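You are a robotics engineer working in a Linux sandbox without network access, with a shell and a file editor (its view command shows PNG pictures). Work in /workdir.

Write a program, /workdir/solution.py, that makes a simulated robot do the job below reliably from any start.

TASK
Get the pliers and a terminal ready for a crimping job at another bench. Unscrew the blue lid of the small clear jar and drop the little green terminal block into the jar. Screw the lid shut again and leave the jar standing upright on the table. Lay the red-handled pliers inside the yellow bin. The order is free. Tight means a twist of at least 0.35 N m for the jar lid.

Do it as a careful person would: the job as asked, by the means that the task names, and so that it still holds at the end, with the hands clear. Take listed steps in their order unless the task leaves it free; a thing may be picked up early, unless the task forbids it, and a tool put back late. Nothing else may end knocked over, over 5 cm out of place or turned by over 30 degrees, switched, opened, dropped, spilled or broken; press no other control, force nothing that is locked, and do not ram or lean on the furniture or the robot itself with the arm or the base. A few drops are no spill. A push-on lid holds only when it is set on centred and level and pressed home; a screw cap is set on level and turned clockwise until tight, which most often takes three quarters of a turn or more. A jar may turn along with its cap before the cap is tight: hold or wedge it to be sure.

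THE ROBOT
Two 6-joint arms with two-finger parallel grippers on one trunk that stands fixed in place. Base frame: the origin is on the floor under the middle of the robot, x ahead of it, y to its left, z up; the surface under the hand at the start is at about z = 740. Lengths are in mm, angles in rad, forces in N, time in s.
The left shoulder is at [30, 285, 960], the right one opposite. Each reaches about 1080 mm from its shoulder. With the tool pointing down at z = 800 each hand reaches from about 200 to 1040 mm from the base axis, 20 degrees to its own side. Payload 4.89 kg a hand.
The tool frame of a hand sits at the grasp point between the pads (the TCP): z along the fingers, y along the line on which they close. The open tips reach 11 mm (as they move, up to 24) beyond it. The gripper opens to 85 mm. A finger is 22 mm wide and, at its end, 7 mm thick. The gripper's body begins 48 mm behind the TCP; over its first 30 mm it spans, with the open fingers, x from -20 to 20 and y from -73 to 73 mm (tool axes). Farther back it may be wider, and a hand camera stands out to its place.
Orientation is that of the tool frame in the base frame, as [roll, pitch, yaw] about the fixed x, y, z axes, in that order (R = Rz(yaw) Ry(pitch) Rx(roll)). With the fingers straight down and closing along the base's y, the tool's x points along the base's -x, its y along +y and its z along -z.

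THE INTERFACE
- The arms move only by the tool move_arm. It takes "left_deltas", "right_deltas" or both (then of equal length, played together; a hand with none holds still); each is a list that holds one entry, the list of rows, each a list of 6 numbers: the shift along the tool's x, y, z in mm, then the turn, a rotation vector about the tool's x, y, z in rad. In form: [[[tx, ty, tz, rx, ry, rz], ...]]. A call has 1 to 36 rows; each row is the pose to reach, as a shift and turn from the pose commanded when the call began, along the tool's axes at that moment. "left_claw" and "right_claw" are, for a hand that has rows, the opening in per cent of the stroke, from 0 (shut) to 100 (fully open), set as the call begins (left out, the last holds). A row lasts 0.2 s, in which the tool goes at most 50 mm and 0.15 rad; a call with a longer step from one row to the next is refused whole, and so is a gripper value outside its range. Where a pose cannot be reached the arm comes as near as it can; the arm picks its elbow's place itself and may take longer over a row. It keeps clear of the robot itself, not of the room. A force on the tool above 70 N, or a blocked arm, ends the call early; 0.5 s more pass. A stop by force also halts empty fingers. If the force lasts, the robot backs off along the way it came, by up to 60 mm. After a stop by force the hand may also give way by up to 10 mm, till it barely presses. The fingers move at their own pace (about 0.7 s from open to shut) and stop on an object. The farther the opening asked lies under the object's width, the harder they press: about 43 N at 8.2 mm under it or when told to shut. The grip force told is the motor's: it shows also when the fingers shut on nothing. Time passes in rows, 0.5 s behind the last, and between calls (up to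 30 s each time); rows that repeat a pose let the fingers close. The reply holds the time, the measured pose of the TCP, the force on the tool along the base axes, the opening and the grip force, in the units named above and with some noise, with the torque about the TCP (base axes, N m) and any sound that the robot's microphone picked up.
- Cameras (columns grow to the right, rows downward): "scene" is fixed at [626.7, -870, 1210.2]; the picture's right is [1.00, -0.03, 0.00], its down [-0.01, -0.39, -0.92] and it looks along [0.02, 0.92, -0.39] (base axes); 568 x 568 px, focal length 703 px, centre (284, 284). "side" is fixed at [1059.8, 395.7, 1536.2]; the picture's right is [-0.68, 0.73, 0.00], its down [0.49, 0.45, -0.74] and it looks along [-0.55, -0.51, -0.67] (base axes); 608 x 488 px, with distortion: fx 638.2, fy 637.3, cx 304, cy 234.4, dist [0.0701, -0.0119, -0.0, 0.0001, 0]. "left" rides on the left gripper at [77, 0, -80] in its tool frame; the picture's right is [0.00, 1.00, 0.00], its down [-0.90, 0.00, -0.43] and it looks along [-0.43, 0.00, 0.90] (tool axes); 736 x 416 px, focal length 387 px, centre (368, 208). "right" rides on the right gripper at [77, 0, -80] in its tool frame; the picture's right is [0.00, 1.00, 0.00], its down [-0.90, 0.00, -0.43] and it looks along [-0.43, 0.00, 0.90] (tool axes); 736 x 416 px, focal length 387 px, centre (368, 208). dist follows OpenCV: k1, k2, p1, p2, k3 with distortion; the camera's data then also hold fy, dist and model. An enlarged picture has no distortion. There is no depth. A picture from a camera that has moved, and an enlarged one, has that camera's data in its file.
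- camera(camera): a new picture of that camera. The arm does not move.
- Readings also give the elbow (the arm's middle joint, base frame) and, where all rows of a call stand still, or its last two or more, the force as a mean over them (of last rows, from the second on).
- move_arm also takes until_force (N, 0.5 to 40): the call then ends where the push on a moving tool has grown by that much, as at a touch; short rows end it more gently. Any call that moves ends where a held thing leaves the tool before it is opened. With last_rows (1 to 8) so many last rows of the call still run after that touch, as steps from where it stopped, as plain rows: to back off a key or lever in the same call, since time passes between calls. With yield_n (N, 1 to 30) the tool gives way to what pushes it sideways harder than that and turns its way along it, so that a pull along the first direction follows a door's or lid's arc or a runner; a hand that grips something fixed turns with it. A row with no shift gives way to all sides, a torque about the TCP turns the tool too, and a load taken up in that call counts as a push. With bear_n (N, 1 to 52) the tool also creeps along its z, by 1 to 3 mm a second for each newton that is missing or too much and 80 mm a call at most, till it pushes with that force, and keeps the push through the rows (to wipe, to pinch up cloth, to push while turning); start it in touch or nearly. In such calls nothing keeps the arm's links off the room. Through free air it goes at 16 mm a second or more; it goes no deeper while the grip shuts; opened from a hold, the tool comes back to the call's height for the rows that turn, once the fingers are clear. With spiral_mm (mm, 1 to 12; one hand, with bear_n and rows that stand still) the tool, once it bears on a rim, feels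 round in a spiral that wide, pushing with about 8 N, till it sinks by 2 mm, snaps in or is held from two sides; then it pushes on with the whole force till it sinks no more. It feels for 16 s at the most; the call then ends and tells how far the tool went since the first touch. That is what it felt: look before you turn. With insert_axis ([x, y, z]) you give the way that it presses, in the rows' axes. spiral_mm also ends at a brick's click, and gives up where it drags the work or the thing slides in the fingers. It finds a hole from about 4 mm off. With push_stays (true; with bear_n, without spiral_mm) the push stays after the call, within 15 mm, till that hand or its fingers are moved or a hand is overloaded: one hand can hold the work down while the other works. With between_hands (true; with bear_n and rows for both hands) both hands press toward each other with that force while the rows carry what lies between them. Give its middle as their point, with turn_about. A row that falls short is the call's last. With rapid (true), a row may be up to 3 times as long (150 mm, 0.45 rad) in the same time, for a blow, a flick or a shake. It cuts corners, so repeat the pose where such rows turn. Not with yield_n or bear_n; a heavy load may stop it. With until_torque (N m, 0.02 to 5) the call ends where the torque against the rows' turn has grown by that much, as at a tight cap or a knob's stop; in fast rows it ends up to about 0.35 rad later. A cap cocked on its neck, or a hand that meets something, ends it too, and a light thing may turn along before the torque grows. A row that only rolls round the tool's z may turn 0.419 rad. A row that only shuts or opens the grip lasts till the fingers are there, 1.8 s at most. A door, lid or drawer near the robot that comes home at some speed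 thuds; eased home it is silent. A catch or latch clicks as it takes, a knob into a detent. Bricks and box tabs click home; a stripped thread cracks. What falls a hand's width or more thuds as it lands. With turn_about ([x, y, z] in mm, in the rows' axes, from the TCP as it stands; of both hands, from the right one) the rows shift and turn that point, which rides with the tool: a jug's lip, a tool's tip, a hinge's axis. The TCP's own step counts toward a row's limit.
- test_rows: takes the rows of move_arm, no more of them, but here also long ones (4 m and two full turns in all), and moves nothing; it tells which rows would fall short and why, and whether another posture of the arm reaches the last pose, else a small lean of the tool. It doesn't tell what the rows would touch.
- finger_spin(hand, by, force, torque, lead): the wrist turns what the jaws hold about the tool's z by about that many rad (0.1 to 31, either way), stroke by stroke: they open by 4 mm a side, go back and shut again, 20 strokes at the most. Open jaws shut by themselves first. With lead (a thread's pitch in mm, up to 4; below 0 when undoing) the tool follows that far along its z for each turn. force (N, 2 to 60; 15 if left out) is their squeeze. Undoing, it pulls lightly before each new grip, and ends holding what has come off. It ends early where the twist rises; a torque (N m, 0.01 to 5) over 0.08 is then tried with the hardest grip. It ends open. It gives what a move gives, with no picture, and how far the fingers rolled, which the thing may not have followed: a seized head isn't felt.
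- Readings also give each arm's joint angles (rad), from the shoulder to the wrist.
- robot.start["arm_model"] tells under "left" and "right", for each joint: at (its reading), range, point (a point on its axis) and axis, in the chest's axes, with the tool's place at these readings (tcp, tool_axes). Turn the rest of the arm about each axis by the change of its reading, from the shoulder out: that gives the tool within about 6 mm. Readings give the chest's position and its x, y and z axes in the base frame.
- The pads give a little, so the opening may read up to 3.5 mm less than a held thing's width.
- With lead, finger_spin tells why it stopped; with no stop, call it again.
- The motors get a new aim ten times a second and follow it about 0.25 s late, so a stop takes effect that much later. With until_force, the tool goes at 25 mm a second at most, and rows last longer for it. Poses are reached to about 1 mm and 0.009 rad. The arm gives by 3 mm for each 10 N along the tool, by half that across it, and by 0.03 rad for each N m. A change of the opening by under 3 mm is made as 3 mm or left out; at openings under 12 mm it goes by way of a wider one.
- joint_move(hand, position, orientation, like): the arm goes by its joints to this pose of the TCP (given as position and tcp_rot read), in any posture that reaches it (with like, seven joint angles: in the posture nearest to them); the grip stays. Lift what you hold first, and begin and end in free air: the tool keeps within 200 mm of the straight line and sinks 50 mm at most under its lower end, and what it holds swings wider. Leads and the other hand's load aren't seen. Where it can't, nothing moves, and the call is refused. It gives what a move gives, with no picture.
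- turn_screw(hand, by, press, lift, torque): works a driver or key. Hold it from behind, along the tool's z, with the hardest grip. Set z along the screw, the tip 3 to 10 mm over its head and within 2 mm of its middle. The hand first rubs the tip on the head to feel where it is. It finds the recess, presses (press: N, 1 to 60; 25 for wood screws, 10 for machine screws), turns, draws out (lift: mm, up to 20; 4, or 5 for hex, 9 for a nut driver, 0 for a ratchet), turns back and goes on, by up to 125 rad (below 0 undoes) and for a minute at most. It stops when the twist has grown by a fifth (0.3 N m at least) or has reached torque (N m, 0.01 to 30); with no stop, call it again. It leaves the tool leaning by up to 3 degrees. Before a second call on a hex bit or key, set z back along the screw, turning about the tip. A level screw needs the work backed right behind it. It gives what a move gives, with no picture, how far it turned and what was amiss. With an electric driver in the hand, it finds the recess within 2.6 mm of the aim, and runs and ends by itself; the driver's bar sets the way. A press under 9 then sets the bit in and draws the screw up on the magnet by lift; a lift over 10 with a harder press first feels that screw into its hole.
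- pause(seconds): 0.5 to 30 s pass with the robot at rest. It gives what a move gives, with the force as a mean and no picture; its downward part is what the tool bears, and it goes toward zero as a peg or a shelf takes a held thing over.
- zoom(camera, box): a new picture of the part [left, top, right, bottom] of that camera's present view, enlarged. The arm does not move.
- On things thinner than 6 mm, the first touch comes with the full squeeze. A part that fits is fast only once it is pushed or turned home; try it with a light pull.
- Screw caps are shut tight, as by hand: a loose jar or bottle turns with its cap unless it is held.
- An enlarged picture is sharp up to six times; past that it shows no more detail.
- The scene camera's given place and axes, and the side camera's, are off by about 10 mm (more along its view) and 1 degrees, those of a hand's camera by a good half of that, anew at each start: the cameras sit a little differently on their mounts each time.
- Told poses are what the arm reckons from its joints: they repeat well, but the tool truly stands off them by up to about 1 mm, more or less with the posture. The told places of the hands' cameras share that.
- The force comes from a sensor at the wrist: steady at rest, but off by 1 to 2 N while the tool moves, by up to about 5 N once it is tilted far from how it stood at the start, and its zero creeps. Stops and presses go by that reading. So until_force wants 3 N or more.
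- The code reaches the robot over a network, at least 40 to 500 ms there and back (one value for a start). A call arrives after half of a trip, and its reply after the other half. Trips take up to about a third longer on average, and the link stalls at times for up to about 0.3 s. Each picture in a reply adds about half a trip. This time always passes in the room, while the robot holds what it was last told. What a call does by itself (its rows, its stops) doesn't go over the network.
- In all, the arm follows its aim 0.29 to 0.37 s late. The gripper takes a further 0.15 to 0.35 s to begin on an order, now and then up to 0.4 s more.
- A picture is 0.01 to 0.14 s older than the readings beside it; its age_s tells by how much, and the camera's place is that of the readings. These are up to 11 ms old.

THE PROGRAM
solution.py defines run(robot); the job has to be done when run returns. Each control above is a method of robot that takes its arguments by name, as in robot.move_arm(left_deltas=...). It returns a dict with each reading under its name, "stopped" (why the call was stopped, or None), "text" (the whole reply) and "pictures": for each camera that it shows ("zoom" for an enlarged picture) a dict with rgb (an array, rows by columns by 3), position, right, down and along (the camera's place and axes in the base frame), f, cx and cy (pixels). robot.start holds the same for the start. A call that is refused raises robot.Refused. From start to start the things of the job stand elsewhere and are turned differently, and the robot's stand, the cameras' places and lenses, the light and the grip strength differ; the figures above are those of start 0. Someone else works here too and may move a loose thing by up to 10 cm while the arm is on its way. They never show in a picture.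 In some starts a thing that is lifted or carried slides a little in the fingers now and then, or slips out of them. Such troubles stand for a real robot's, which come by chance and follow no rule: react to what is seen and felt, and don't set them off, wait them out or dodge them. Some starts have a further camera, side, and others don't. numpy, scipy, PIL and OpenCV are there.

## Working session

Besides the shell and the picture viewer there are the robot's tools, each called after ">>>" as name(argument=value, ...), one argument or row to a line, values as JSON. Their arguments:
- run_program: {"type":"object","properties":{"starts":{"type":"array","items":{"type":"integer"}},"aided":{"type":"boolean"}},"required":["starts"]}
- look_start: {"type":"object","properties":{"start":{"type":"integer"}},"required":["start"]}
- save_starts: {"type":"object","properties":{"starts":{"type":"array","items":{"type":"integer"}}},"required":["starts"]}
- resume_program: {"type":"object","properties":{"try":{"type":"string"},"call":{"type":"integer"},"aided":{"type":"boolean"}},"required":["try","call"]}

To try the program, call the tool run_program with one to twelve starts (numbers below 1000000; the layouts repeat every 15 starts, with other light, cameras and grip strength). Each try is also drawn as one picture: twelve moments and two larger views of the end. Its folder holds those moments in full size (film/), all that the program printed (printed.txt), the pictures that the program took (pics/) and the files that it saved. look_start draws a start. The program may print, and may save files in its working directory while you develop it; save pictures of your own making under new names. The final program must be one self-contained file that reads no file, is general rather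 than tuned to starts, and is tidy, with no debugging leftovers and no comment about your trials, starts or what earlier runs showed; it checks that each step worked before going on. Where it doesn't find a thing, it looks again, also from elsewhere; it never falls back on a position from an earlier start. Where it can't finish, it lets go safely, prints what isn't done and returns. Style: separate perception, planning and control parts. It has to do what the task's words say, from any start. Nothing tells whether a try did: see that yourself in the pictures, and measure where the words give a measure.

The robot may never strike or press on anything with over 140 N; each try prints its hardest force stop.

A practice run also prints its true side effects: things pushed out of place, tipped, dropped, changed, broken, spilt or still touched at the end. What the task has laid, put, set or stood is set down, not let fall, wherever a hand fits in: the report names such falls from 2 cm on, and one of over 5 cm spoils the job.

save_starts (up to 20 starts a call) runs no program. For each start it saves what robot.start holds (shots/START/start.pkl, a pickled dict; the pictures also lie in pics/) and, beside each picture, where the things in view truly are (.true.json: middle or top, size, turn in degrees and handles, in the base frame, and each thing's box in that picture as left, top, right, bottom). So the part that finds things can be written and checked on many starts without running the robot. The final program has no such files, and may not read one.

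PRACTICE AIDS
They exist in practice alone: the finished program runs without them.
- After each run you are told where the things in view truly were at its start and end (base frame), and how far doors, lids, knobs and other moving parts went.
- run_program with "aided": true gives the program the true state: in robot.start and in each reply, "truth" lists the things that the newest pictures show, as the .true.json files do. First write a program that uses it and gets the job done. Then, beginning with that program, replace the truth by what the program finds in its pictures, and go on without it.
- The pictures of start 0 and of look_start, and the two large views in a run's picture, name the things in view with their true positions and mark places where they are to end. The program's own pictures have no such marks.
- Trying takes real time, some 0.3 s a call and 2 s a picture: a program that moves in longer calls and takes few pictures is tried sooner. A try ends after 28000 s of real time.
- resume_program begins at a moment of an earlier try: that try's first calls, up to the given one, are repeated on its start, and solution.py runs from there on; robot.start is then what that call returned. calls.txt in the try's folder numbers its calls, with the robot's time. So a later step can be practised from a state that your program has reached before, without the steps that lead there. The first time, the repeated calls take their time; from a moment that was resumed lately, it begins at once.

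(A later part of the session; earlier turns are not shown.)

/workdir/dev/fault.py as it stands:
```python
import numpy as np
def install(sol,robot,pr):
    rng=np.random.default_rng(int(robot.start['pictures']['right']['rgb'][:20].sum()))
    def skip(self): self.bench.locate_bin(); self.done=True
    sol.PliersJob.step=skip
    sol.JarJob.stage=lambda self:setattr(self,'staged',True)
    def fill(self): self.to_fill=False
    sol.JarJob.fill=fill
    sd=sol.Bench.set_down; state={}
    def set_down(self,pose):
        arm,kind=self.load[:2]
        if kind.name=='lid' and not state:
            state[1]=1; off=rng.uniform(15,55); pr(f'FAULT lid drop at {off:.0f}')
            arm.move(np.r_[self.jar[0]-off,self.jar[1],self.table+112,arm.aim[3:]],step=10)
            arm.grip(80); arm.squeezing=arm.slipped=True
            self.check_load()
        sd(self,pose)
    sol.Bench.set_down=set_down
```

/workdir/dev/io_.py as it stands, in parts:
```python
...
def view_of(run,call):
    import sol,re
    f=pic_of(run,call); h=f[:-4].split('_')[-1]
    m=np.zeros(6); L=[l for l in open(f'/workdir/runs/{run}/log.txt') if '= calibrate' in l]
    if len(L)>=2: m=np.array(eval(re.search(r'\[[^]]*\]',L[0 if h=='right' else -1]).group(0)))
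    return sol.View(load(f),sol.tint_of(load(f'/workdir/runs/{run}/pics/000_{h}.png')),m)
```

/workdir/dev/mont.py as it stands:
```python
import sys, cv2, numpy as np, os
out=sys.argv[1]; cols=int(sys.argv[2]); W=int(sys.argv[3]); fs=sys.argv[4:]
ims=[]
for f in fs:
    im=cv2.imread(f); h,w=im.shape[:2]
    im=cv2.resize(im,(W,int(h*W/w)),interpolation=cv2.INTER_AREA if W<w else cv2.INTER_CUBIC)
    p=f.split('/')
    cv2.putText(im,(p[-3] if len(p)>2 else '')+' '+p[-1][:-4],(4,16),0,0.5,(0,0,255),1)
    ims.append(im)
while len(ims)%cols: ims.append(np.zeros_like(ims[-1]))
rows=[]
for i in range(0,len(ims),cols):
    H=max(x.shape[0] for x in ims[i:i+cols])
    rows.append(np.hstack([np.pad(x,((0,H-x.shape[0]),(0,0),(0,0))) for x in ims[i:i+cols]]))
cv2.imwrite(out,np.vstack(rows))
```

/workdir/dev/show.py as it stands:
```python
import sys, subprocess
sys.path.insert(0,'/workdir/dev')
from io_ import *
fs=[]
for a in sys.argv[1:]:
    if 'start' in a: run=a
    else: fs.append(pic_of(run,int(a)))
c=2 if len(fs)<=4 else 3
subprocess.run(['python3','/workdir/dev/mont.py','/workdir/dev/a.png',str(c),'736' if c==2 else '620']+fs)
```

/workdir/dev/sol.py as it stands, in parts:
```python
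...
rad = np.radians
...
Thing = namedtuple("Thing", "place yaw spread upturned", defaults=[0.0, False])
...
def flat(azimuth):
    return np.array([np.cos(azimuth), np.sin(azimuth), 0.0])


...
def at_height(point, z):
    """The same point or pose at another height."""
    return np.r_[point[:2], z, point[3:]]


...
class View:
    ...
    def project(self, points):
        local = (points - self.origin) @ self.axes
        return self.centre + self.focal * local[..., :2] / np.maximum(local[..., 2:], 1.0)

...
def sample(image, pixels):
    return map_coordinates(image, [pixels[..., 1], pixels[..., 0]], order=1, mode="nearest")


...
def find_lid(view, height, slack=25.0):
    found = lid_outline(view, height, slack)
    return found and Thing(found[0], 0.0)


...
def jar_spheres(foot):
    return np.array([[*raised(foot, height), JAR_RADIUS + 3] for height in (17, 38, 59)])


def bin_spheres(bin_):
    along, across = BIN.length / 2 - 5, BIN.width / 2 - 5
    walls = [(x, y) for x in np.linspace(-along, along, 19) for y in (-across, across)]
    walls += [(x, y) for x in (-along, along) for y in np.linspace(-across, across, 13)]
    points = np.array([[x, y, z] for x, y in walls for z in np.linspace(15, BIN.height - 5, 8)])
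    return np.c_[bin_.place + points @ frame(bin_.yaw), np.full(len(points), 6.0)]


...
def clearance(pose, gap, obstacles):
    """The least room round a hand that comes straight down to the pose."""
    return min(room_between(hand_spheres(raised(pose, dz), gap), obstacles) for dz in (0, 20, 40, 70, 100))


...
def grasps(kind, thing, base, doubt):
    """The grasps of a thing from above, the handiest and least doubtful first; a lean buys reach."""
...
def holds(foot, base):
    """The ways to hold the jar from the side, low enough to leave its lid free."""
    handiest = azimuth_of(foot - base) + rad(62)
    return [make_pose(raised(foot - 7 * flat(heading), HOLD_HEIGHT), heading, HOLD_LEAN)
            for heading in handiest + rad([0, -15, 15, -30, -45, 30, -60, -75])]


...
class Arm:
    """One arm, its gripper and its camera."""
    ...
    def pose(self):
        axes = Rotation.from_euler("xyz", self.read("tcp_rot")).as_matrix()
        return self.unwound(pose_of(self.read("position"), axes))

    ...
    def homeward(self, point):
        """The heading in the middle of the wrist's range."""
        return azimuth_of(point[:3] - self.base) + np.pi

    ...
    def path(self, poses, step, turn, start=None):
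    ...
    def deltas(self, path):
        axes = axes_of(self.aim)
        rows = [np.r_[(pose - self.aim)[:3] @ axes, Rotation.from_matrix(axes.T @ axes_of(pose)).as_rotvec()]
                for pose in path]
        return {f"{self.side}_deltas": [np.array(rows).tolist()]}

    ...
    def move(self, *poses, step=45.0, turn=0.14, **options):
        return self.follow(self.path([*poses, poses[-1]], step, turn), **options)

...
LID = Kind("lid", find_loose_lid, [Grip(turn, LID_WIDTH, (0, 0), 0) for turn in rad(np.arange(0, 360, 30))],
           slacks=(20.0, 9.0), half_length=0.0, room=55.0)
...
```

```bash
cd /workdir && awk '$1 ~ /^[0-9]+$/ {n=$1} n>=149 && n<=168' runs/028_start1004/log.txt | cut -c1-420; cat dev/wrap.py
```

```text
149 turn_lid_over>pick>rise  left  t=263.1 [484.7, 73.4, 929.9] h=149.8 l=0.1 F=[0.1, 0.1, -0.3] T=[-0.02, -0.01, 0.0] gap=60.5 
        * jar lid [485.0, 74.0, 916.0] -111.0 180
150 turn_lid_over>carry>travel  left  t=267.3 [468.5, -45.9, 949.8] h=179.8 l=90.1 F=[-4.9, -5.8, 2.8] T=[0.4, 0.04, 0.67] gap=60.5 
        * jar lid [469.0, -60.0, 950.0] -2.0 90
151 close>turn_lid_over>travel  right {'right_claw': 100.0} t=273.2 [467.1, -133.7, 950.8] h=90.3 l=90.0 F=[-2.6, -0.5, 1.7] T=[-0.28, -0.02, -0.36] gap=85.1 
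        * jar lid [470.0, -60.0, 950.0] -2.0 91
152 step>close>turn_lid_over  right {'until_force': 6} t=276.7 [467.8, -73.7, 950.1] h=90.3 l=90.0 F=[-2.6, -0.4, 1.6] T=[-0.24, -0.03, -0.37] gap=85.1 
        * jar lid [470.0, -61.0, 950.0] -2.0 91
153 close>turn_lid_over>grip  right {'right_claw': 0.0} t=279.1 [468.8, -74.4, 950.0] h=90.2 l=90.1 F=[-0.2, -2.3, 1.5] T=[-0.14, -0.01, -0.26] gap=61.1 
        * jar lid [469.0, -61.0, 950.0] -2.0 91
154 close>turn_lid_over>grip  left {'left_claw': 100.0} t=281.0 [468.7, -46.7, 949.9] h=179.6 l=90.1 F=[-4.9, -6.4, 3.3] T=[0.47, 0.03, 0.69] gap=84.8 
        * jar lid [468.0, -60.0, 950.0] -2.0 91
155 step>close>turn_lid_over  left  t=283.0 [468.4, 13.4, 949.7] h=179.6 l=90.1 F=[-4.8, -5.8, 3.2] T=[0.47, 0.03, 0.66] gap=84.8 
        * parts bin [468.0, 536.0, 802.0] 118.0 0
156 turn_lid_over>park>travel  left  t=284.7 [467.5, 27.1, 953.8] h=179.9 l=87.9 F=[-4.2, -6.3, 2.7] T=[0.44, 0.02, 0.59] gap=84.8 left hand out of reach, approached as far as the arm can: row 1 (row 1: the arm can't take that pose from this posture; short by 28.0 mm and 0.087 rad)
        * parts bin [448.0, 551.0, 802.0] 108.0 0
  >>> Trouble: the left arm fell short of a pose.
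157 set_down>carry>travel  right  t=290.8 [480.9, -18.6, 932.7] h=177.8 l=1.8 F=[25.7, -10.7, 1.6] T=[0.63, 1.36, -1.25] gap=60.2 
        * parts bin [446.0, 554.0, 802.0] 106.0 0
        * jar lid [481.0, -19.0, 919.0] 178.0 2
158 set_down>carry>travel  right  t=292.3 [477.7, -16.2, 932.5] h=178.6 l=1.3 F=[40.3, -13.3, 3.4] T=[0.88, 2.12, -1.98] gap=60.2 
        * parts bin [446.0, 555.0, 802.0] 106.0 0
        * jar lid [478.0, -17.0, 919.0] 178.0 2
159 clear_hands>set_down>lower  right {'until_force': 4.0} t=293.6 [477.9, -16.4, 931.3] h=178.6 l=1.4 F=[0.9, 0.1, 1.0] T=[-0.05, 0.09, -0.02] gap=60.2 stopped in row 2 (right hand): the force on the tool changed by as much as was asked (hand on the other arm); the commanded pose now lies on the row's line, as far along as the tool got
        * parts bin [445.0, 556.0, 802.0] 105.0 0
        * jar lid [478.0, -17.0, 918.0] 178.0 2
160 clear_hands>lower  right {'until_force': 4.0} t=296.4 [478.7, -15.5, 890.6] h=178.6 l=1.4 F=[0.6, -1.1, 1.3] T=[0.04, 0.06, 0.0] gap=60.2 stopped in row 5 (right hand): the force on the tool changed by as much as was asked (hand on the other arm); the commanded pose now lies on the row's line, as far along as the tool got
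        * jar lid [479.0, -16.0, 877.0] 178.0 2
161 clear_hands>grip  right {'right_claw': 83.76470588235294} t=298.1 [478.6, -17.4, 890.6] h=178.5 l=1.7 F=[1.9, -8.1, 2.1] T=[0.22, 0.1, 0.0] gap=70.1 heard: thud
        * jar lid [475.0, -8.0, 746.0] 178.0 0
162 clear_hands>rise  right  t=299.8 [477.8, -16.2, 930.0] h=178.5 l=1.5 F=[1.5, -1.6, -0.7] T=[-0.18, 0.13, -0.05] gap=70.7 
163 use>park>travel  left  t=301.5 [458.0, 35.3, 955.3] h=178.1 l=88.0 F=[-4.5, -6.5, 2.8] T=[0.43, 0.0, 0.63] gap=84.8 left hand out of reach, approached as far as the arm can: row 1 (row 1: the arm can't take that pose from this posture; short by 42.0 mm and 0.122 rad)
  >>> Trouble: the left arm fell short of a pose.
164 use>park>travel  left  t=302.8 [457.8, 37.9, 956.1] h=178.3 l=87.4 F=[-4.3, -5.2, 3.1] T=[0.51, 0.02, 0.63] gap=84.8 left hand out of reach, approached as far as the arm can: row 1 (row 1: the arm can't take that pose from this posture; short by 41.0 mm and 0.122 rad)
  >>> Trouble: the left arm fell short of a pose.
165 use>park>travel  left  t=304.0 [457.6, 40.8, 956.1] h=178.4 l=87.4 F=[-4.3, -6.1, 2.8] T=[0.45, 0.0, 0.62] gap=84.8 left hand out of reach, approached as far as the arm can: row 1 (row 1: the arm can't take that pose from this posture; short by 41.0 mm and 0.122 rad)
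  >>> Trouble: the left arm fell short of a pose.
166 use>park>travel  left  t=308.3 [426.5, 540.0, 1098.0] h=-179.5 l=0.4 F=[0.4, -0.2, 0.2] T=[0.01, 0.04, 0.0] gap=84.8 
167 use>park>travel  left  t=309.8 [430.5, 540.3, 1099.9] h=-180.0 l=0.3 F=[-0.3, -0.1, 0.4] T=[0.01, -0.05, 0.01] gap=84.8 
168 hold>first_reached>can_reach test_rows right  every row is in reach
import sys, json, time, traceback, numpy as np
import sol
class Spy:
    def __init__(s,robot,log):
        s._r=robot; s._log=log; s.start=robot.start; s.Refused=robot.Refused; s.n=0; s.last={}
    def __getattr__(s,name):
        f=getattr(s._r,name)
        def g(**kw):
            s.n+=1
            st=[fr.name for fr in traceback.extract_stack()[:-1] if fr.filename.endswith('sol.py') and fr.name not in ('run','persist','follow','move','command','<genexpr>','<lambda>')]
            r=f(**kw)
            h='left' if 'left_deltas' in kw or kw.get('camera')=='left' else 'right'
            opt={k:v for k,v in kw.items() if not k.endswith('deltas')}
            if name=='test_rows': msg=r['text'][:110]
            elif name=='camera': msg=''
            else:
                if name=='pause': h='left'
                a=lambda k:np.round(r[h+'_'+k],2).tolist()
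                p=sol.pose_of(np.array(r[h+'_position']),sol.Rotation.from_euler('xyz',r[h+'_tcp_rot']).as_matrix())
                ex=[l for l in r['text'].split('\n') if not l.startswith(('time_s','left_','right_','chest','left joints','right joints'))]
                msg=f"t={r['time_s']} {a('position')} h={np.degrees(p[3]):.1f} l={np.degrees(np.hypot(*p[4:])):.1f} F={a('contact_force')} T={a('wrist_torque')} gap={a('finger_gap')} {' '.join(ex)[:200]}"
            print(s.n,'>'.join(st[-3:]),name if name!='move_arm' else '',h,opt or '',msg,file=s._log,flush=True)
            for t in r.get('truth',[]) or []:
                if t['name'] in ('parts jar','jar lid','pliers','terminal block','parts bin'):
                    k=(t['centre'],t['yaw'],t['tilt'])
                    if s.last.get(t['name'])!=k: print('        *',t['name'],*k,file=s._log); s.last[t['name']]=k
            return r
        return g
def run(robot):
    log=open('log.txt','w')
    def pr(*a,**k): print(*a,**k); print('  >>>',*a,file=log,flush=True)
    sol.print=pr
    def spy(name):
        f=getattr(sol,name)
        def g(*a,**k):
            r=f(*a,**k); print('      =',name,str(r).replace('array','').replace('\n',' ')[:200],file=log,flush=True); return r
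        setattr(sol,name,g); return g
    np.set_printoptions(precision=2,suppress=True,linewidth=200)
    for n in ('find_lid','find_bin','calibrate'): spy(n)
    fp=spy('find_pliers'); ft=spy('find_terminal')
    sol.PLIERS=sol.PLIERS._replace(find=fp); sol.BLOCK=sol.BLOCK._replace(find=ft)
    import os
    if os.path.exists('/workdir/dev/fault.py'):
        import fault; fault.install(sol,robot,pr)
    try: sol.run(Spy(robot,log))
    except Exception: traceback.print_exc(file=log); log.flush(); raise
```

```bash
cd /workdir && ls runs/028_start1007 && sed -n '140,146p' runs/028_start1007/calls.txt | cut -c1-200; cat dev/wrapper.py; cat > solution.py <<'EOF'
import sys
sys.path.insert(0,'/workdir/dev')
import numpy as np, sol, pickle
from sol import *
def run(robot):
    s=robot.start
    print({k:v for k,v in s.items() if 'joint' in k or 'elbow' in k})
    arm=Arm.__new__(Arm); arm.robot=robot; arm.side='right'; arm.reading=s
    arm.base=np.array([60.,-420,960]); arm.travel_height=930; arm.caution=1; arm.aim=arm.pose
    print(np.degrees(arm.aim[3:]))
    goal=holds(np.array([650.,0,740]),arm.base)[0]
    above=at_height(goal,930)
    def t(name,path):
        d=arm.deltas(path)
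        print(name,len(path),robot.test_rows(**d)['text'][:400])
    t('as is',arm.path([above,goal],400,1.0))
    print(np.round(arm.deltas(arm.path([above,goal],400,1.0))['right_deltas'][0],2))
    t('fine',arm.path([above,goal],400,0.2))
    t('turn first',arm.path([np.r_[above[:4],0,0],above,goal],400,1.0))
    t('turn only',arm.path([np.r_[above[:4],0,0]],400,1.0))
    t('home first',arm.path([np.r_[above[:3],arm.homeward(above),0,0],above,goal],400,1.0))
    t('direct',[above,goal])
EOF
```

```text
calls.txt
film
film.png
log.txt
pics
printed.txt
solution.py
140 264.3 s move_arm
141 266.3 s move_arm
142 269.1 s move_arm
143 269.4 s test_rows
144 269.6 s test_rows
145 270.0 s test_rows
146 270.3 s test_rows
import sys
sys.path.insert(0,'/workdir/dev')
from wrap import run
```

>>> resume_program(
  try="028_start1007",
  call=142,
)

```text
start 1007: the program ran to its end; ended at 271 s after 6 calls; force stops 0; side effects: none; picture: runs/029_start1007/film.png
truly, at the start (base frame, mm): parts jar middle [650.0, 0.0, 775.0], turned -90.0 degrees; terminal block middle [776.0, -152.0, 745.0], turned -15.0 degrees; pliers middle [763.0, -333.0, 748.0], turned 172.0 degrees; parts bin middle [580.0, 191.0, 802.0], turned -174.0 degrees; claw boom middle [836.0, 238.0, 826.0], turned to -0.0 degrees (shut -25.0, open 50.0); jar lid middle [650.0, 0.0, 807.0], turned -90.0 degrees; claw finger middle [825.0, 146.0, 828.0], turned to 17.5 degrees (shut 0.0, open 35.0); claw turntable middle [841.0, 285.0, 815.0], turned to -0.0 degrees (shut -75.0, open 75.0); claw wrist middle [839.0, 185.0, 815.0], turned to 0.0 degrees (shut -75.0, open 75.0); claw thumb middle [865.0, 146.0, 828.0], turned to 17.5 degrees (shut 0.0, open 35.0); stripboard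 middle [725.0, -245.0, 748.0], turned -84.0 degrees
truly, at the end (base frame, mm): 
truly, parts that move: claw boom turns from -25 (shut) to 50 (open) degrees: -0 at the start, -0 to -0 on the way, -0 at the end; claw finger turns from 0 (shut) to 35 (open) degrees: 17.5 at the start, 17.5 to 17.5 on the way, 17.5 at the end; claw turntable turns from -75 (shut) to 75 (open) degrees: -0 at the start, -0 to -0 on the way, -0 at the end; claw wrist turns from -75 (shut) to 75 (open) degrees: 0 at the start, 0 to 0 on the way, 0 at the end; claw thumb turns from 0 (shut) to 35 (open) degrees: 17.5 at the start, 17.5 to 17.5 on the way, 17.5 at the end
{'left_joint angles': [-0.665, -0.298, 0.0, 1.932, 1.63, 1.571, -0.67], 'left_elbow': [-34.0, 337.0, 1366.1], 'right_joint angles': [0.347, 0.344, 0.0, 1.698, 1.909, 1.41, -2.281], 'right_elbow': [192.8, -364.9, 1360.0], "right joints allow a turn about the tool's z of": [5.236, -0.698]}
[329.95542218 -10.26430142   6.17107232]
as is 7 right hand would fall short: row 5, 6, 7 (row 5: joint 6 at its end (1 is at the shoulder); short by 8.0 mm and 2.025 rad; another posture of the arm reaches the last pose)
[[ 1.2470e+01 -1.8950e+01 -2.3200e+00  1.3000e-01 -1.4000e-01  6.6000e-01]
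 [ 2.4940e+01 -3.7890e+01 -4.6400e+00  1.5000e-01 -3.8000e-01  1.3000e+00]
 [ 3.7420e+01 -5.6840e+01 -6.9700e+00  2.0000e-02 -6.7000e-01  1.9200e+00]
 [ 4.9890e+01 -7.5780e+01 -9.2900e+00 -3.1000e-01 -9.6000e-01  2.4700e+00]
 [ 6.2360e+01 -9.4730e+01 -1.1610e+01  8.3000e-01  1.0900e+00 -2.6800e+00]
 [ 7.4830e+01 -1.1367e+02 -1.3930e+01  1.1700e+00  7.7000e-01 -2.0300e+00]
 [ 1.0616e+02 -1.1314e+02  1.3378e+02  1.1700e+00  7.7000e-01 -2.0300e+00]]
fine 27 right hand would fall short: row 21, 22, 23, 24, 25, 26, 27 (row 21: joint 6 at its end (1 is at the shoulder); short by 2.0 mm and 2.147 rad; another posture of the arm reaches the last pose)
turn first 8 right hand would fall short: row 4, 5, 6, 7, 8 (row 4: joint 6 at its end (1 is at the shoulder); short by 11.0 mm and 2.217 rad; another posture of the arm reaches the last pose)
turn only 5 right hand would fall short: row 4, 5 (row 4: joint 6 at its end (1 is at the shoulder); short by 11.0 mm and 2.217 rad; another posture of the arm reaches the last pose)
home first 8 right hand would fall short: row 6, 7, 8 (row 6: joint 6 at its end (1 is at the shoulder); short by 2.0 mm and 1.85 rad; another posture of the arm reaches the last pose)
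direct 2 right hand would fall short: row 1, 2 (row 1: joint 6 at its end (1 is at the shoulder); short by 81.0 mm and 1.484 rad; another posture of the arm reaches the last pose)
```

```bash
cd /workdir && cat > solution.py <<'EOF'
import sys
sys.path.insert(0,'/workdir/dev')
import numpy as np, sol, pickle
from sol import *
def run(robot):
    s=robot.start
    arm=Arm.__new__(Arm); arm.robot=robot; arm.side='right'; arm.reading=s
    arm.base=np.array([60.,-420,960]); arm.travel_height=930; arm.caution=1; arm.aim=arm.pose
    arm.squeezing=arm.slipped=False
    goal=holds(np.array([650.,0,740]),arm.base)[0]
    above=at_height(goal,930)
    def unw(d):
        rows=np.array(d['right_deltas'][0]); last=np.zeros(3)
        for r in rows:
            n=np.linalg.norm(r[3:]); alt=r[3:]*(1-2*np.pi/n)
            if np.linalg.norm(alt-last)<np.linalg.norm(r[3:]-last): r[3:]=alt
            last=r[3:].copy()
        return {'right_deltas':[rows.tolist()]}
    def t(name,path):
        d=arm.deltas(path)
        for nm,dd in (('',d),('unwrapped',unw(d))):
            try: print(name,nm,len(path),robot.test_rows(**dd)['text'][:200])
            except robot.Refused as e: print(name,nm,'refused',e)
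    t('as is',arm.path([above,goal],400,1.0))
    t('fine',arm.path([above,goal],400,0.2))
    t('turn only',arm.path([np.r_[above[:4],0,0]],400,1.0))
    for h in (200,160,150,140,130,120,110):
        t(f'turn to {h}',arm.path([np.r_[arm.aim[:3],rad(h),0,0]],400,1.0))
    print(arm.move(at_height(above,960)), arm.reading['text'])
    print(np.degrees(arm.pose[3:]))
EOF
```

```text
(no output)
```

>>> resume_program(
  try="028_start1007",
  call=142,
)

```text
start 1007: the program ran to its end; ended at 285 s after 22 calls; force stops 0; side effects: none; picture: runs/030_start1007/film.png
truly, at the start (base frame, mm): parts jar middle [650.0, 0.0, 775.0], turned -90.0 degrees; terminal block middle [776.0, -152.0, 745.0], turned -15.0 degrees; pliers middle [763.0, -333.0, 748.0], turned 172.0 degrees; parts bin middle [580.0, 191.0, 802.0], turned -174.0 degrees; claw boom middle [836.0, 238.0, 826.0], turned to -0.0 degrees (shut -25.0, open 50.0); jar lid middle [650.0, 0.0, 807.0], turned -90.0 degrees; claw finger middle [825.0, 146.0, 828.0], turned to 17.5 degrees (shut 0.0, open 35.0); claw turntable middle [841.0, 285.0, 815.0], turned to -0.0 degrees (shut -75.0, open 75.0); claw wrist middle [839.0, 185.0, 815.0], turned to 0.0 degrees (shut -75.0, open 75.0); claw thumb middle [865.0, 146.0, 828.0], turned to 17.5 degrees (shut 0.0, open 35.0); stripboard middle [725.0, -245.0, 748.0], turned -84.0 degrees
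truly, at the end (base frame, mm): 
truly, parts that move: claw boom turns from -25 (shut) to 50 (open) degrees: -0 at the start, -0 to -0 on the way, -0 at the end; claw finger turns from 0 (shut) to 35 (open) degrees: 17.5 at the start, 17.5 to 17.5 on the way, 17.5 at the end; claw turntable turns from -75 (shut) to 75 (open) degrees: -0 at the start, -0 to -0 on the way, -0 at the end; claw wrist turns from -75 (shut) to 75 (open) degrees: 0 at the start, 0 to 0 on the way, 0 at the end; claw thumb turns from 0 (shut) to 35 (open) degrees: 17.5 at the start, 17.5 to 17.5 on the way, 17.5 at the end
s is unwrapped 7 every row is in reach
fine  27 right hand would fall short: row 21, 22, 23, 24, 25, 26, 27 (row 21: joint 6 at its end (1 is at the shoulder); short by 2.0 mm and 2.147 rad; another posture of the arm reaches the last pose)
fine unwrapped 27 every row is in reach
turn only  5 right hand would fall short: row 4, 5 (row 4: joint 6 at its end (1 is at the shoulder); short by 11.0 mm and 2.217 rad; another posture of the arm reaches the last pose)
turn only unwrapped 5 every row is in reach
turn to 200  3 every row is in reach
turn to 200 unwrapped 3 every row is in reach
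turn to 160  4 every row is in reach
turn to 160 unwrapped 4 every row is in reach
turn to 150  4 every row is in reach
turn to 150 unwrapped 4 every row is in reach
turn to 140  4 right hand would fall short: row 4 (row 4: joint 6 at its end (1 is at the shoulder); short by 1.0 mm and 2.129 rad; another posture of the arm reaches the last pose)
turn to 140 unwrapped 4 every row is in reach
turn to 130  4 right hand would fall short: row 4 (row 4: joint 6 at its end (1 is at the shoulder); short by 1.0 mm and 1.955 rad; another posture of the arm reaches the last pose)
turn to 130 unwrapped 4 every row is in reach
turn to 120  4 right hand would fall short: row 4 (row 4: joint 6 at its end (1 is at the shoulder); short by 1.0 mm and 1.78 rad; another posture of the arm reaches the last pose)
turn to 120 unwrapped 4 every row is in reach
turn to 110  5 right hand would fall short: row 5 (row 5: joint 6 at its end (1 is at the shoulder); short by 2.0 mm and 1.606 rad; another posture of the arm reaches the last pose)
turn to 110 unwrapped 5 every row is in reach
None time_s: 284.9
left_position: [430.4, 540.4, 1099.4]
left_tcp_rot: [-3.142, -0.002, 3.136]
left_contact_force: [-0.6, -0.1, -0.4]
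left_wrist_torque: [0.03, -0.09, -0.01]
left_finger_gap: 84.8
left_gripper_force: 0.0
left_joint angles: [-0.665, -0.298, 0.0, 1.932, 1.63, 1.571, -0.67]
left_elbow: [-34.0, 337.0, 1366.1]
right_position: [650.5, -6.5, 959.4]
right_tcp_rot: [-3.126, -1.251, 1.69]
right_contact_force: [1.2, 0.3, -2.0]
right_wrist_torque: [0.29, 0.13, 0.14]
right_finger_gap: 72.0
right_gripper_force: 0.1
right_joint angles: [0.082, 0.604, 0.0, 1.686, 2.131, 0.323, 1.407]
right_elbow: [299.9, -393.0, 1310.1]
right joints allow a turn about the tool's z of: [1.571, -4.363]
chest position: [-0.1, -0.2, 959.8]
chest axes: [[1.0, 0.0, 0.0], [0.0, 1.0, 0.0], [0.0, 0.0, 1.0]]
[97.47512242 -9.69201412 71.02105844]
```

```bash
cd /workdir && cp dev/wrapper.py solution.py && cat dev/parts/2_perception.py; cat dev/io_.py
```

```text
# ---------------------------------------------------------------------------- perception

def tint_of(picture):
    """A camera's colour cast, from a picture that shows mostly table."""
    pixels = np.asarray(picture["rgb"], np.float32).reshape(-1, 3)
    tint = np.median(pixels[pixels.max(1) >= np.percentile(pixels.max(1), 25)], 0)
    return tint / tint.max()


class View:
    """A hand camera's picture, balanced so that the table is white, and its geometry."""

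    def __init__(self, picture, tint, mount=np.zeros(6)):
        self.focal = picture["f"]
        self.centre = np.array([picture["cx"], picture["cy"]]) - 0.5
        self.told_origin = np.array(picture["position"], float)
        self.told_axes = np.c_[picture["right"], picture["down"], picture["along"]]
        rgb = np.asarray(picture["rgb"], np.float32)
        pixels = rgb[::4, ::4].reshape(-1, 3)
        top, untinted = pixels.max(1), pixels / tint
        pale = (untinted.min(1) > 0.78 * untinted.max(1)) & (top >= 70) & (top < 252)
        if pale.sum() > 200:
            pale &= top >= np.median(top[pale])
            rgb /= np.median(pixels[pale], 0)
        else:
            rgb /= 220.0 * tint
        self.rgb = cv2.GaussianBlur(rgb, (0, 0), 0.7)
        self.size = np.array(rgb.shape[1::-1])
        self.remount(mount)

    def remount(self, mount):
        """Correct the told place by a shift (mm) and a turn (mrad) in the camera's axes."""
        self.origin = self.told_origin + self.told_axes @ mount[:3]
        self.axes = self.told_axes @ Rotation.from_rotvec(mount[3:] / 1000).as_matrix()

    def project(self, points):
        local = (points - self.origin) @ self.axes
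        return self.centre + self.focal * local[..., :2] / np.maximum(local[..., 2:], 1.0)

    def on_level(self, pixels, z):
        """Where the pixels' rays meet the level z."""
        local = (pixels - self.centre) / self.focal
        rays = np.concatenate([local, np.ones_like(local[..., :1])], -1) @ self.axes.T
        return self.origin + rays * ((z - self.origin[2]) / np.minimum(rays[..., 2], -1e-3))[..., None]

    def shows(self, pixels, margin=4):
        return ((pixels > margin) & (pixels < self.size - 1 - margin)).all(-1)

    def pixel_size(self, point):
        return (point - self.origin) @ self.axes[:, 2] / self.focal

    def colour(self, name):
        """The pixels of that colour, and an image whose edges outline them."""
        r, g, b = np.moveaxis(self.rgb, 2, 0)
        if name == "blue":
            return (b - r > 0.18 * b + 0.03) & (b > 1.06 * g) & (g > 1.03 * r), b - r
        if name == "green":
            lead = g - np.maximum(r, 0.92 * b)
            return (lead > 0.10 * g + 0.025) & (g > 1.04 * b), g - r
        if name == "red":
            return (r - g > 0.3 * r + 0.03) & (g - b < 0.3 * (r - b)) & (b < 0.8 * r), r - g
        return (g - b > 0.33 * g + 0.02) & (r > 0.92 * g) & (g > 0.62 * r), g - b

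    def plan_view(self, image, centre, half, step):
        """The image as seen from above on the centre's level, and the cells' places."""
        ticks = np.arange(-half, half + step / 2, step)
        cells = centre + np.stack([*np.meshgrid(ticks, ticks), np.zeros((len(ticks),) * 2)], -1)
        pixels = self.project(cells).astype(np.float32)
        return cv2.remap(np.float32(image), pixels, None, cv2.INTER_LINEAR), cells


def sample(image, pixels):
    return map_coordinates(image, [pixels[..., 1], pixels[..., 0]], order=1, mode="nearest")


def blobs(mask, least, join=3):
    """The mask's connected parts of at least that many pixels, the largest first."""
    mask = cv2.morphologyEx(np.uint8(mask), cv2.MORPH_CLOSE, np.ones((join, join), np.uint8))
    _, labels, stats, _ = cv2.connectedComponentsWithStats(mask)
    areas = stats[:, cv2.CC_STAT_AREA]
    return [labels == i for i in np.argsort(-areas) if i and areas[i] >= least][:8]


def contour(mask):
    found = cv2.findContours(np.uint8(mask), cv2.RETR_EXTERNAL, cv2.CHAIN_APPROX_NONE)[0]
    return max(found, key=len)[:, 0].astype(float)


def sharpen(points, signal, reach=4.0):
    """Move the points of a closed outline across it onto the signal's steepest fall."""
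    tangent = np.roll(points, -2, 0) - np.roll(points, 2, 0)
    normal = tangent[:, ::-1] * [-1, 1] / (np.linalg.norm(tangent, axis=1)[:, None] + 1e-9)
    normal *= np.sign(((points - points.mean(0)) * normal).sum())
    offsets = np.linspace(-reach, reach, 17)
    profile = sample(signal, points[:, None] + offsets[:, None] * normal[:, None])
    fall = np.maximum(-np.diff(profile), 0) ** 2
    return points + normal * (fall @ (offsets[1:] + offsets[:-1]) / 2 / (fall.sum(1) + 1e-6))[:, None]


def hull_points(mask, count):
    """Points evenly spaced round the mask's convex hull."""
    hull = cv2.convexHull(cv2.findNonZero(np.uint8(mask)))[:, 0].astype(float)
    hull = np.r_[hull, hull[:1]]
    run = np.r_[0, np.cumsum(np.linalg.norm(np.diff(hull, axis=0), axis=1))]
    stops = np.linspace(0, run[-1], count, endpoint=False)
    return np.c_[np.interp(stops, run, hull[:, 0]), np.interp(stops, run, hull[:, 1])]


def lid_misses(view, edge, top):
    """By how much the edge's rays pass outside a level lid whose top's middle is given."""
    depths = np.array([0.0, 0.5, 1.5, 4.0, 7.0, 10.0, LID_HEIGHT])
    radii = LID_RADIUS - np.array([1.0, 0.4, 0, 0, 0, 0, 0])
    points = view.on_level(edge[:, None], top[2] - depths)
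    return (np.linalg.norm(points[..., :2] - top[:2], axis=-1) - radii).min(1)


def lid_outline(view, height, slack):
    """The middle of the lid's top, about at that height, and its outline in the picture."""
    mask, signal = view.colour("blue")
    best, best_share = None, 0.4
    for blob in blobs(mask, 300, join=5):
        if blob.sum() < 0.6 * cv2.contourArea(np.float32(hull_points(blob, 40))):
            continue
        edge = contour(blob)
        edge = sharpen(edge[::max(2, len(edge) // 120)], signal)
        edge = edge[view.shows(edge, 5)]
        if len(edge) < 25:
            continue
        guess = at_height(view.on_level(edge, height - 3).mean(0), height)
        fit = least_squares(lambda top: lid_misses(view, edge, top), guess, loss="cauchy", f_scale=0.5)
        good = abs(fit.fun) < max(0.7, 1.3 * view.pixel_size(fit.x))
        bearings = azimuth_of((view.on_level(edge[good], fit.x[2] - 3) - fit.x).T)
        round_enough = len(set(np.floor(bearings / rad(30)))) >= 8
        if round_enough and good.mean() > best_share and abs(fit.x[2] - height) < slack:
            best, best_share = (fit.x, edge), good.mean()
    return best


def find_lid(view, height, slack=25.0):
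    found = lid_outline(view, height, slack)
    return found and Thing(found[0], 0.0)


def find_loose_lid(view, table):
    """The lid on the table; an upturned one shows its shaded wall as a ring inside the rim."""
    lid = find_lid(view, table + LID_HEIGHT)
    if lid is None:
        return None
    rays = np.array([flat(azimuth) for azimuth in rad(np.arange(0, 360, 10))])
    shade = sample(view.rgb[..., 2], view.project(lid.place + np.linspace(17, 28, 23)[:, None, None] * rays))
    return Thing(at_height(lid.place, table), 0.0, upturned=np.median(np.ptp(shade, axis=0) / shade.max(0)) > 0.19)


def calibrate(sightings):
    """A camera's mount and the lid's top from (view, top, edge) sightings of a lid at rest.

    Also returns the worst view's typical miss, which tells whether they all agree.
    """
    def misses(x):
        for view, _, _ in sightings:
            view.remount(x[:6])
        return [lid_misses(view, edge, x[6:]) for view, _, edge in sightings]

    def residuals(x):
        prior = x[:6] / [12, 12, 12, 20, 20, 20]
        return np.concatenate([m * np.sqrt(30 / len(m)) for m in misses(x)] + [prior])

    guess = np.r_[np.zeros(6), np.median([top for _, top, _ in sightings], 0)]
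    x = least_squares(residuals, guess, loss="soft_l1", f_scale=0.3).x
    return x[:6], x[6:], max(np.median(abs(m)) for m in misses(x))


def box_misses(view, edge, thing, box):
    """By how many pixels the edge's points lie outside the box's silhouette."""
    corners = view.project(box_corners(thing, box))
    polygon = corners[cv2.convexHull(np.float32(corners), returnPoints=False)[:, 0]]
    sides = np.roll(polygon, -1, 0) - polygon
    normals = sides[:, ::-1] * [1, -1] / (np.linalg.norm(sides, axis=1)[:, None] + 1e-9)
    return (edge @ normals.T - (polygon * normals).sum(1)).max(1)


def fit_box(view, edge, box, level):
    """The box on that level whose silhouette fits the edge best; parts of it may be hidden."""
    seen = edge[view.shows(edge, 5)]

    def thing_at(x):
        return Thing(at_height(x[:2], level), x[2] / 100)

    def residuals(x):
        miss = box_misses(view, seen, thing_at(x), box)
        return np.where(miss > 0, miss, -np.sqrt(np.log1p(miss ** 2)))

    middle = view.on_level(edge, level + 0.7 * box.height).mean(0)
    fits = [least_squares(residuals, np.r_[middle[:2], 100 * yaw], loss="soft_l1", max_nfev=60)
            for yaw in rad([0, 30, 60, 90, 120, 150])]
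    thing = thing_at(min(fits, key=lambda fit: fit.cost).x)
    return thing, box_misses(view, seen, thing, box)


def yellow_outline(view):
    mask, signal = view.colour("yellow")
    parts = blobs(cv2.morphologyEx(np.uint8(mask), cv2.MORPH_OPEN, np.ones((3, 3), np.uint8)), 1000)
    if not parts or parts[0].sum() < 5000:
        return None
    parts = [part for part in parts if part.sum() > 0.1 * parts[0].sum()]
    edge = sharpen(hull_points(np.any(parts, 0), 160), signal, 3.0)
    return edge if view.shows(edge, 5).sum() >= 20 else None


def find_bin(view, table, least_share=0.2):
    """The bin, if at least that share of the yellow outline agrees with it."""
    edge = yellow_outline(view)
    if edge is None:
        return None
    thing, miss = fit_box(view, edge, BIN, table)
    return thing if (abs(miss) < 4).sum() > least_share * len(edge) else None


def bin_is_at(view, bin_):
    """Whether a close view, which shows only part of the bin, agrees with that place."""
    edge = yellow_outline(view)
    if edge is None:
        return False
    miss = box_misses(view, edge, bin_, BIN)
    return (miss > 10).mean() < 0.04 and (abs(miss) < 10).mean() > 0.15


def share_of_disc(view, colour, middle, radius):
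    """How much of a level disc the picture shows in that colour."""
    coloured, cells = view.plan_view(view.colour(colour)[0], middle, radius, 1.0)
    return coloured[np.linalg.norm(cells - middle, axis=-1) < radius].mean()


def find_terminal(view, table):
    """The small green block, however it has come to lie, on the table or on the loose lid."""
    mask, signal = view.colour("green")
    best, best_doubt = None, 1.0
    for blob in blobs(mask, 20, join=7):
        edge = hull_points(blob, 32)
        spread = view.on_level(edge, table + TERMINAL.height / 2)
        span = 2 * np.linalg.norm(spread - spread.mean(0), axis=1).max()
        if not (11 < span < 32 and view.shows(edge, 9).all()):
            continue
        around = view.plan_view(mask, spread.mean(0), 40, 1.0)[0]
        stray = around.sum() - around[22:-22, 22:-22].sum()
        level = table + LID_HEIGHT * (share_of_disc(view, "blue", spread.mean(0), 18) > 0.45)
        for box, rarity in ((TERMINAL, 1.0), (TERMINAL_ON_SIDE, 1.2), (TERMINAL_ON_END, 1.4)):
            thing, miss = fit_box(view, sharpen(edge, signal, 2.5), box, level)
            doubt = rarity * abs(miss).mean() / (1 + 0.7 / view.pixel_size(thing.place)) + stray / 100
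            if doubt < best_doubt:
                best, best_doubt = thing, doubt
    return best


def handle_weights(along, across, splay):
    """1 on the pliers' handles, negative round them, 0 farther off (in the pliers' axes)."""
    stations, inner, outer = HANDLE_SHAPE
    shut = (along - PIVOT + 1j * abs(across)) * np.exp(1j * splay)
    along, across = shut.real + PIVOT, shut.imag
    depth = np.min([across - np.interp(along, stations, inner), np.interp(along, stations, outer) - across,
                    along - stations[0], stations[-1] - along], axis=0)
    near = (across < 40) & (along > -100) & (along < 40)
    return np.clip(depth / 1.5, -1, 1) * near


def match_handles(view, red, height):
    """Roughly the place, yaw and splay at which two handles cover the most red."""
    plan, cells = view.plan_view(red, view.on_level(view.centre, height), 460, 3.5)
    x, y = np.meshgrid(*[np.arange(-105, 106, 3.5)] * 2)
    matches = []
    for yaw, splay in product(np.arange(0, 2 * np.pi, rad(7.5)), rad([0, 6, 12])):
        weights = handle_weights(x * np.cos(yaw) + y * np.sin(yaw), y * np.cos(yaw) - x * np.sin(yaw), splay)
        _, score, _, (col, row) = cv2.minMaxLoc(cv2.filter2D(plan, -1, np.float32(weights)))
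        matches.append((score, cells[row, col], yaw, splay))
    return max(matches, key=lambda match: match[0])[1:]


def find_pliers(view, level):
    """The pliers by their two red handles; the yaw points towards the head."""
    red = np.float32(view.colour("red")[0])
    if red.sum() < 150:
        return None
    place, yaw, splay = match_handles(view, red, level + HANDLE_HEIGHT)
    along, across = [grid.ravel() for grid in np.meshgrid(np.arange(-99, 40, 2.0), np.arange(-70, 71, 1.0))]
    local = np.c_[along, across, np.zeros_like(along)]

    def mismatch(p):
        weights = handle_weights(along, across, np.clip(p[3] / 100, -0.02, 0.4))
        pixels = view.project(at_height(p[:2], place[2]) + local @ frame(p[2] / 50))
        return -weights @ (sample(red, pixels) * view.shows(pixels, 0)) / weights[weights > 0].sum()

    starts = [np.r_[place[:2], 50 * yaw, 100 * splay], np.r_[(place - 73 * flat(yaw))[:2], 50 * (yaw + np.pi), 0]]
    fits = [minimize(mismatch, p, method="Nelder-Mead",
                     options=dict(initial_simplex=p + np.r_[np.zeros((1, 4)), 3 * np.eye(4)], xatol=0.1, fatol=1e-3))
            for p in starts]
    fit = min(fits, key=lambda f: f.fun)
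    if fit.fun > -0.55:
        return None
    return Thing(at_height(fit.x[:2], level), wrap(fit.x[2] / 50), 2 * (PIVOT + 7) * max(fit.x[3] / 100, 0))


def block_in_jar(view, foot):
    return share_of_disc(view, "green", raised(foot, 7), JAR_RADIUS - 2) > 0.014


def lid_on_jar(view, foot):
    return share_of_disc(view, "blue", raised(foot, JAR_TOP + 5), JAR_RADIUS - 2) > 0.3


def clutter(view, points):
    """The share of the points that show something coloured or dark instead of table."""
    pixels = view.project(points)
    colours = np.array([sample(view.rgb[..., i], pixels) for i in range(3)])
    top = colours.max(0)
    return (((colours.min(0) < 0.68 * top) | (top < 0.2)) & view.shows(pixels)).mean()


class FreeTable:
    """How much bare table a picture shows round any point."""

    STEP, HALF = 2.0, 400.0

    def __init__(self, view, centre):
        plan, cells = view.plan_view(cv2.medianBlur(view.rgb, 5), centre, self.HALF, self.STEP)
        top = plan.max(-1) + 1e-3
        shade = cv2.GaussianBlur(np.log(top + 0.2), (0, 0), 1.0)
        smooth = np.hypot(*np.gradient(shade)) < 0.035
        bare = smooth & (top > 0.3) & (top - plan.min(-1) < 0.21 * top)
        bare[[0, -1]] = bare[:, [0, -1]] = False
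        largest = blobs(bare, 1, join=1)
        self.room_map = self.STEP * cv2.distanceTransform(np.uint8(largest[0] if largest else bare), cv2.DIST_L2, 5)
        self.corner = cells[0, 0]

    def room(self, points):
        return sample(self.room_map, (points - self.corner) / self.STEP)


import json, glob, cv2, numpy as np, pickle
def load(f):
    c=json.load(open(f[:-4]+'.json')); c['rgb']=cv2.imread(f)[:,:,::-1].copy()
    for k in ('position','right','down','along'): c[k]=np.array(c[k],float)
    return c
def pics(run,cam):
    return [f for f in sorted(glob.glob(f'/workdir/runs/{run}/pics/*_{cam}.png'))]
def shot(s):
    d=pickle.load(open(f'/workdir/shots/{s}/start.pkl','rb')); T={}
    for f in glob.glob(f'/workdir/shots/{s}/pics/*.true.json'):
        for t in json.load(open(f))['things']: T.setdefault(t['name'],t)
    return d,T
def pic_of(run,call):
    calls=[int(l.split()[0]) for l in open(f'/workdir/runs/{run}/calls.txt') if 'camera' in l.split()]
    F=[f for f in sorted(glob.glob(f'/workdir/runs/{run}/pics/*.png'),key=lambda f:int(f.split('/')[-1].split('_')[0])) if not f.split('/')[-1].startswith('000_')]
    return F[calls.index(call)]
def view_of(run,call):
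    import sol,re
    f=pic_of(run,call); h=f[:-4].split('_')[-1]
    m=np.zeros(6); L=[l for l in open(f'/workdir/runs/{run}/log.txt') if '= calibrate' in l]
    if len(L)>=2: m=np.array(eval(re.search(r'\[[^]]*\]',L[0 if h=='right' else -1]).group(0)))
    return sol.View(load(f),sol.tint_of(load(f'/workdir/runs/{run}/pics/000_{h}.png')),m)
```

```bash
cd /workdir && python3 dev/show.py 028_start1007 114 121; cat dev/t_up.py
```

```text
import re,glob,numpy as np
from io_ import *
import sol
from sol import *
def score(view,top):
    rays=np.array([flat(a) for a in rad(np.arange(0,360,10))])
    px=view.project(top+np.arange(17,28.1,0.5)[:,None,None]*rays)
    sh=sample(view.rgb[...,2],px)
    c=np.ptp(sh,axis=0)/sh.max(0)
    return np.percentile(c,[25,50,70])
for pat,pos in (('017_start100[34567]',1),('02[4567]_*',0),('022_*',0)):
    S=[]
    for d in sorted(glob.glob('/workdir/runs/'+pat)):
        run=d.split('/')[-1]; L=open(d+'/log.txt').read().split('\n'); n=0
        for i,l in enumerate(L):
            m=re.search(r'= find_lid Thing\(place=\(\[([^]]*)\]',l)
            if m:
                p=np.array(eval('['+m.group(1)+']'))
                if p[2]>765: continue
                j=max(k for k in range(i) if ' camera ' in L[k]); call=int(L[j].split()[0])
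                n+=1
                if n>6: break
                S.append((*score(view_of(run,call),at_height(p,752)),run,call,'hover' in L[j]))
    a=np.array([s[:3] for s in S]); print(pat,len(S),'min',a.min(0).round(2),'med',np.median(a,0).round(2),'max',a.max(0).round(2))
    S.sort(key=lambda s:s[1]*(1 if pos else -1)); print([(round(s[1],2),)+s[3:] for s in S[:6]])
```

View /workdir/dev/a.png

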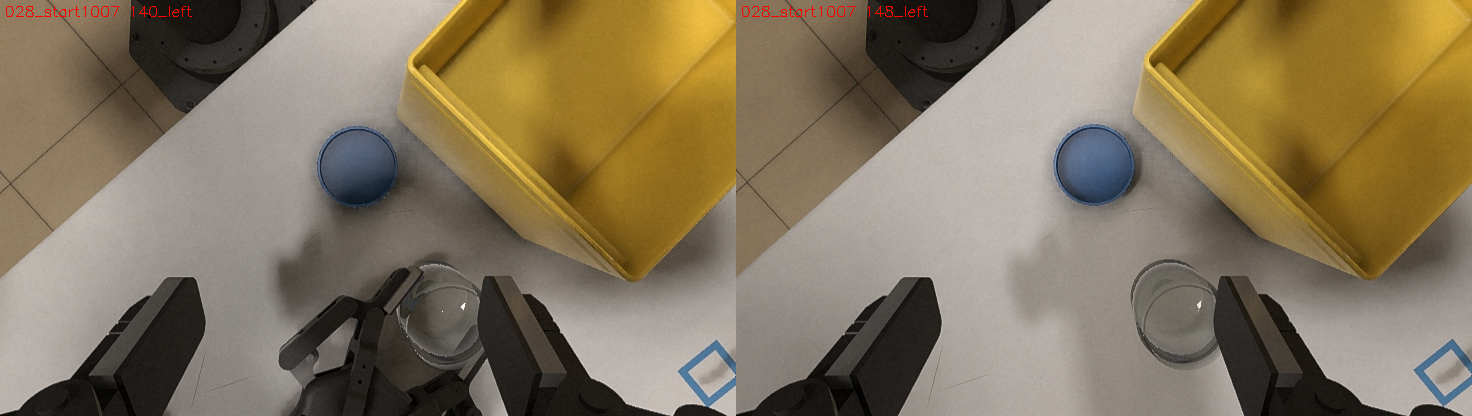

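```bash
cd /workdir/dev && python3 - <<'EOF'
from io_ import *
import sol
from sol import *
for run,calls in (('028_start1007',(111,114,121,131)),('028_start1004',(121,124,132,143))):
  for c in calls:
    v=view_of(run,c); lid=find_lid(v,752)
    rays=np.array([flat(a) for a in rad(np.arange(0,360,10))])
    for z in (lid.place[2],752):
        shade=sample(v.rgb[...,2],v.project(at_height(lid.place,z)+np.linspace(17,28,23)[:,None,None]*rays))
        print(run,c,lid.place.round(1),z, np.percentile(np.ptp(shade,axis=0)/shade.max(0),[25,50,75]).round(2))
EOF
```

```text
028_start1007 111 [533.5  20.7 752.1] 752.0822503555381 [0.13 0.35 0.56]
028_start1007 111 [533.5  20.7 752.1] 752 [0.13 0.35 0.56]
028_start1007 114 [534.7  20.8 757.1] 757.0885656717534 [0.3  0.34 0.38]
028_start1007 114 [534.7  20.8 757.1] 752 [0.29 0.34 0.38]
028_start1007 121 [534.6  20.4 757.3] 757.2680598936129 [0.24 0.34 0.43]
028_start1007 121 [534.6  20.4 757.3] 752 [0.24 0.34 0.43]
028_start1007 131 [536.1  21.8 754. ] 754.0040081131787 [0.46 0.53 0.57]
028_start1007 131 [536.1  21.8 754. ] 752 [0.39 0.43 0.46]
028_start1004 121 [484.   73.7 753.6] 753.5654008263111 [0.12 0.37 0.57]
028_start1004 121 [484.   73.7 753.6] 752 [0.12 0.34 0.53]
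028_start1004 124 [484.4  73.4 756.6] 756.5822969861446 [0.29 0.32 0.35]
028_start1004 124 [484.4  73.4 756.6] 752 [0.29 0.32 0.35]
028_start1004 132 [484.5  73.4 757.2] 757.1568535472261 [0.28 0.32 0.35]
028_start1004 132 [484.5  73.4 757.2] 752 [0.28 0.31 0.35]
028_start1004 143 [484.8  73.9 753. ] 753.0085136377648 [0.38 0.51 0.57]
028_start1004 143 [484.8  73.9 753. ] 752 [0.36 0.43 0.51]
```

```bash
cd /workdir/dev && grep "find_bin" ../runs/028_start1007/log.txt | tail -2; awk '$1 ~ /^[0-9]+$/ {n=$1} n>=113 && n<=117' ../runs/028_start1007/log.txt | cut -c1-150; python3 - <<'EOF'
from sol import *
bin_=Thing(np.array([580.,191,740]),rad(-174)); jar=np.array([650.,0,740])
obs=np.r_[jar_spheres(jar),bin_spheres(bin_)]
th=Thing(np.array([534.6,20.4,740]),0.0)
for g in grasps(LID,th,np.array([60,420,960.]),lambda s:0):
    if g.plain: print(np.degrees(g.pose[3]).round(),g.opening,clearance(g.pose,g.opening,obs).round(1),clearance(g.pose,g.opening,bin_spheres(bin_)).round(1))
EOF
```

```text
      = find_bin Thing(place=([583.  , 187.88, 740.32]), yaw=np.float64(1.6837998695877159), spread=0.0, upturned=False)
      = find_bin Thing(place=([580.05, 189.35, 740.32]), yaw=np.float64(-1.4612827246032065), spread=0.0, upturned=False)
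113 confirm>look_at>travel  left {'left_claw': 100.0} t=202.5 [574.6, -13.8, 937.5] h=139.8 l=22.1 F=[0.2, -1.1, -0.3] T=[0.19, 0.04, -0.02] gap=84.8 
114 confirm>look_at>look camera left {'camera': 'left'} 
      = find_lid Thing(place=([534.69,  20.8 , 757.09]), yaw=0.0, spread=0.0, upturned=False)
115 release>park>travel  left  t=207.2 [430.1, 540.4, 1099.3] h=179.8 l=0.1 F=[-0.2, -0.3, -0.3] T=[0.06, -0.04, -0.02] gap=84.8 
116 close>release>grip  right {'right_claw': 100.0} t=209.1 [651.4, -7.4, 779.5] h=97.5 l=72.1 F=[2.1, 0.9, -2.3] T=[0.28, 0.16, 0.26] gap=84.8 
117 close>release>rise  right  t=211.6 [652.0, -7.4, 932.6] h=97.6 l=72.1 F=[1.9, 0.8, -2.8] T=[0.38, 0.14, 0.24] gap=84.8 
150.0 81.0 25.9 25.9
120.0 81.0 -2.2 -2.2
180.0 81.0 16.6 16.6
90.0 81.0 -8.1 -8.1
210.0 81.0 20.7 20.7
60.0 81.0 5.9 5.9
240.0 81.0 21.1 33.5
30.0 81.0 20.7 20.7
270.0 81.0 17.3 26.5
0.0 81.0 16.6 16.6
300.0 81.0 29.6 29.6
330.0 81.0 22.5 26.5
```

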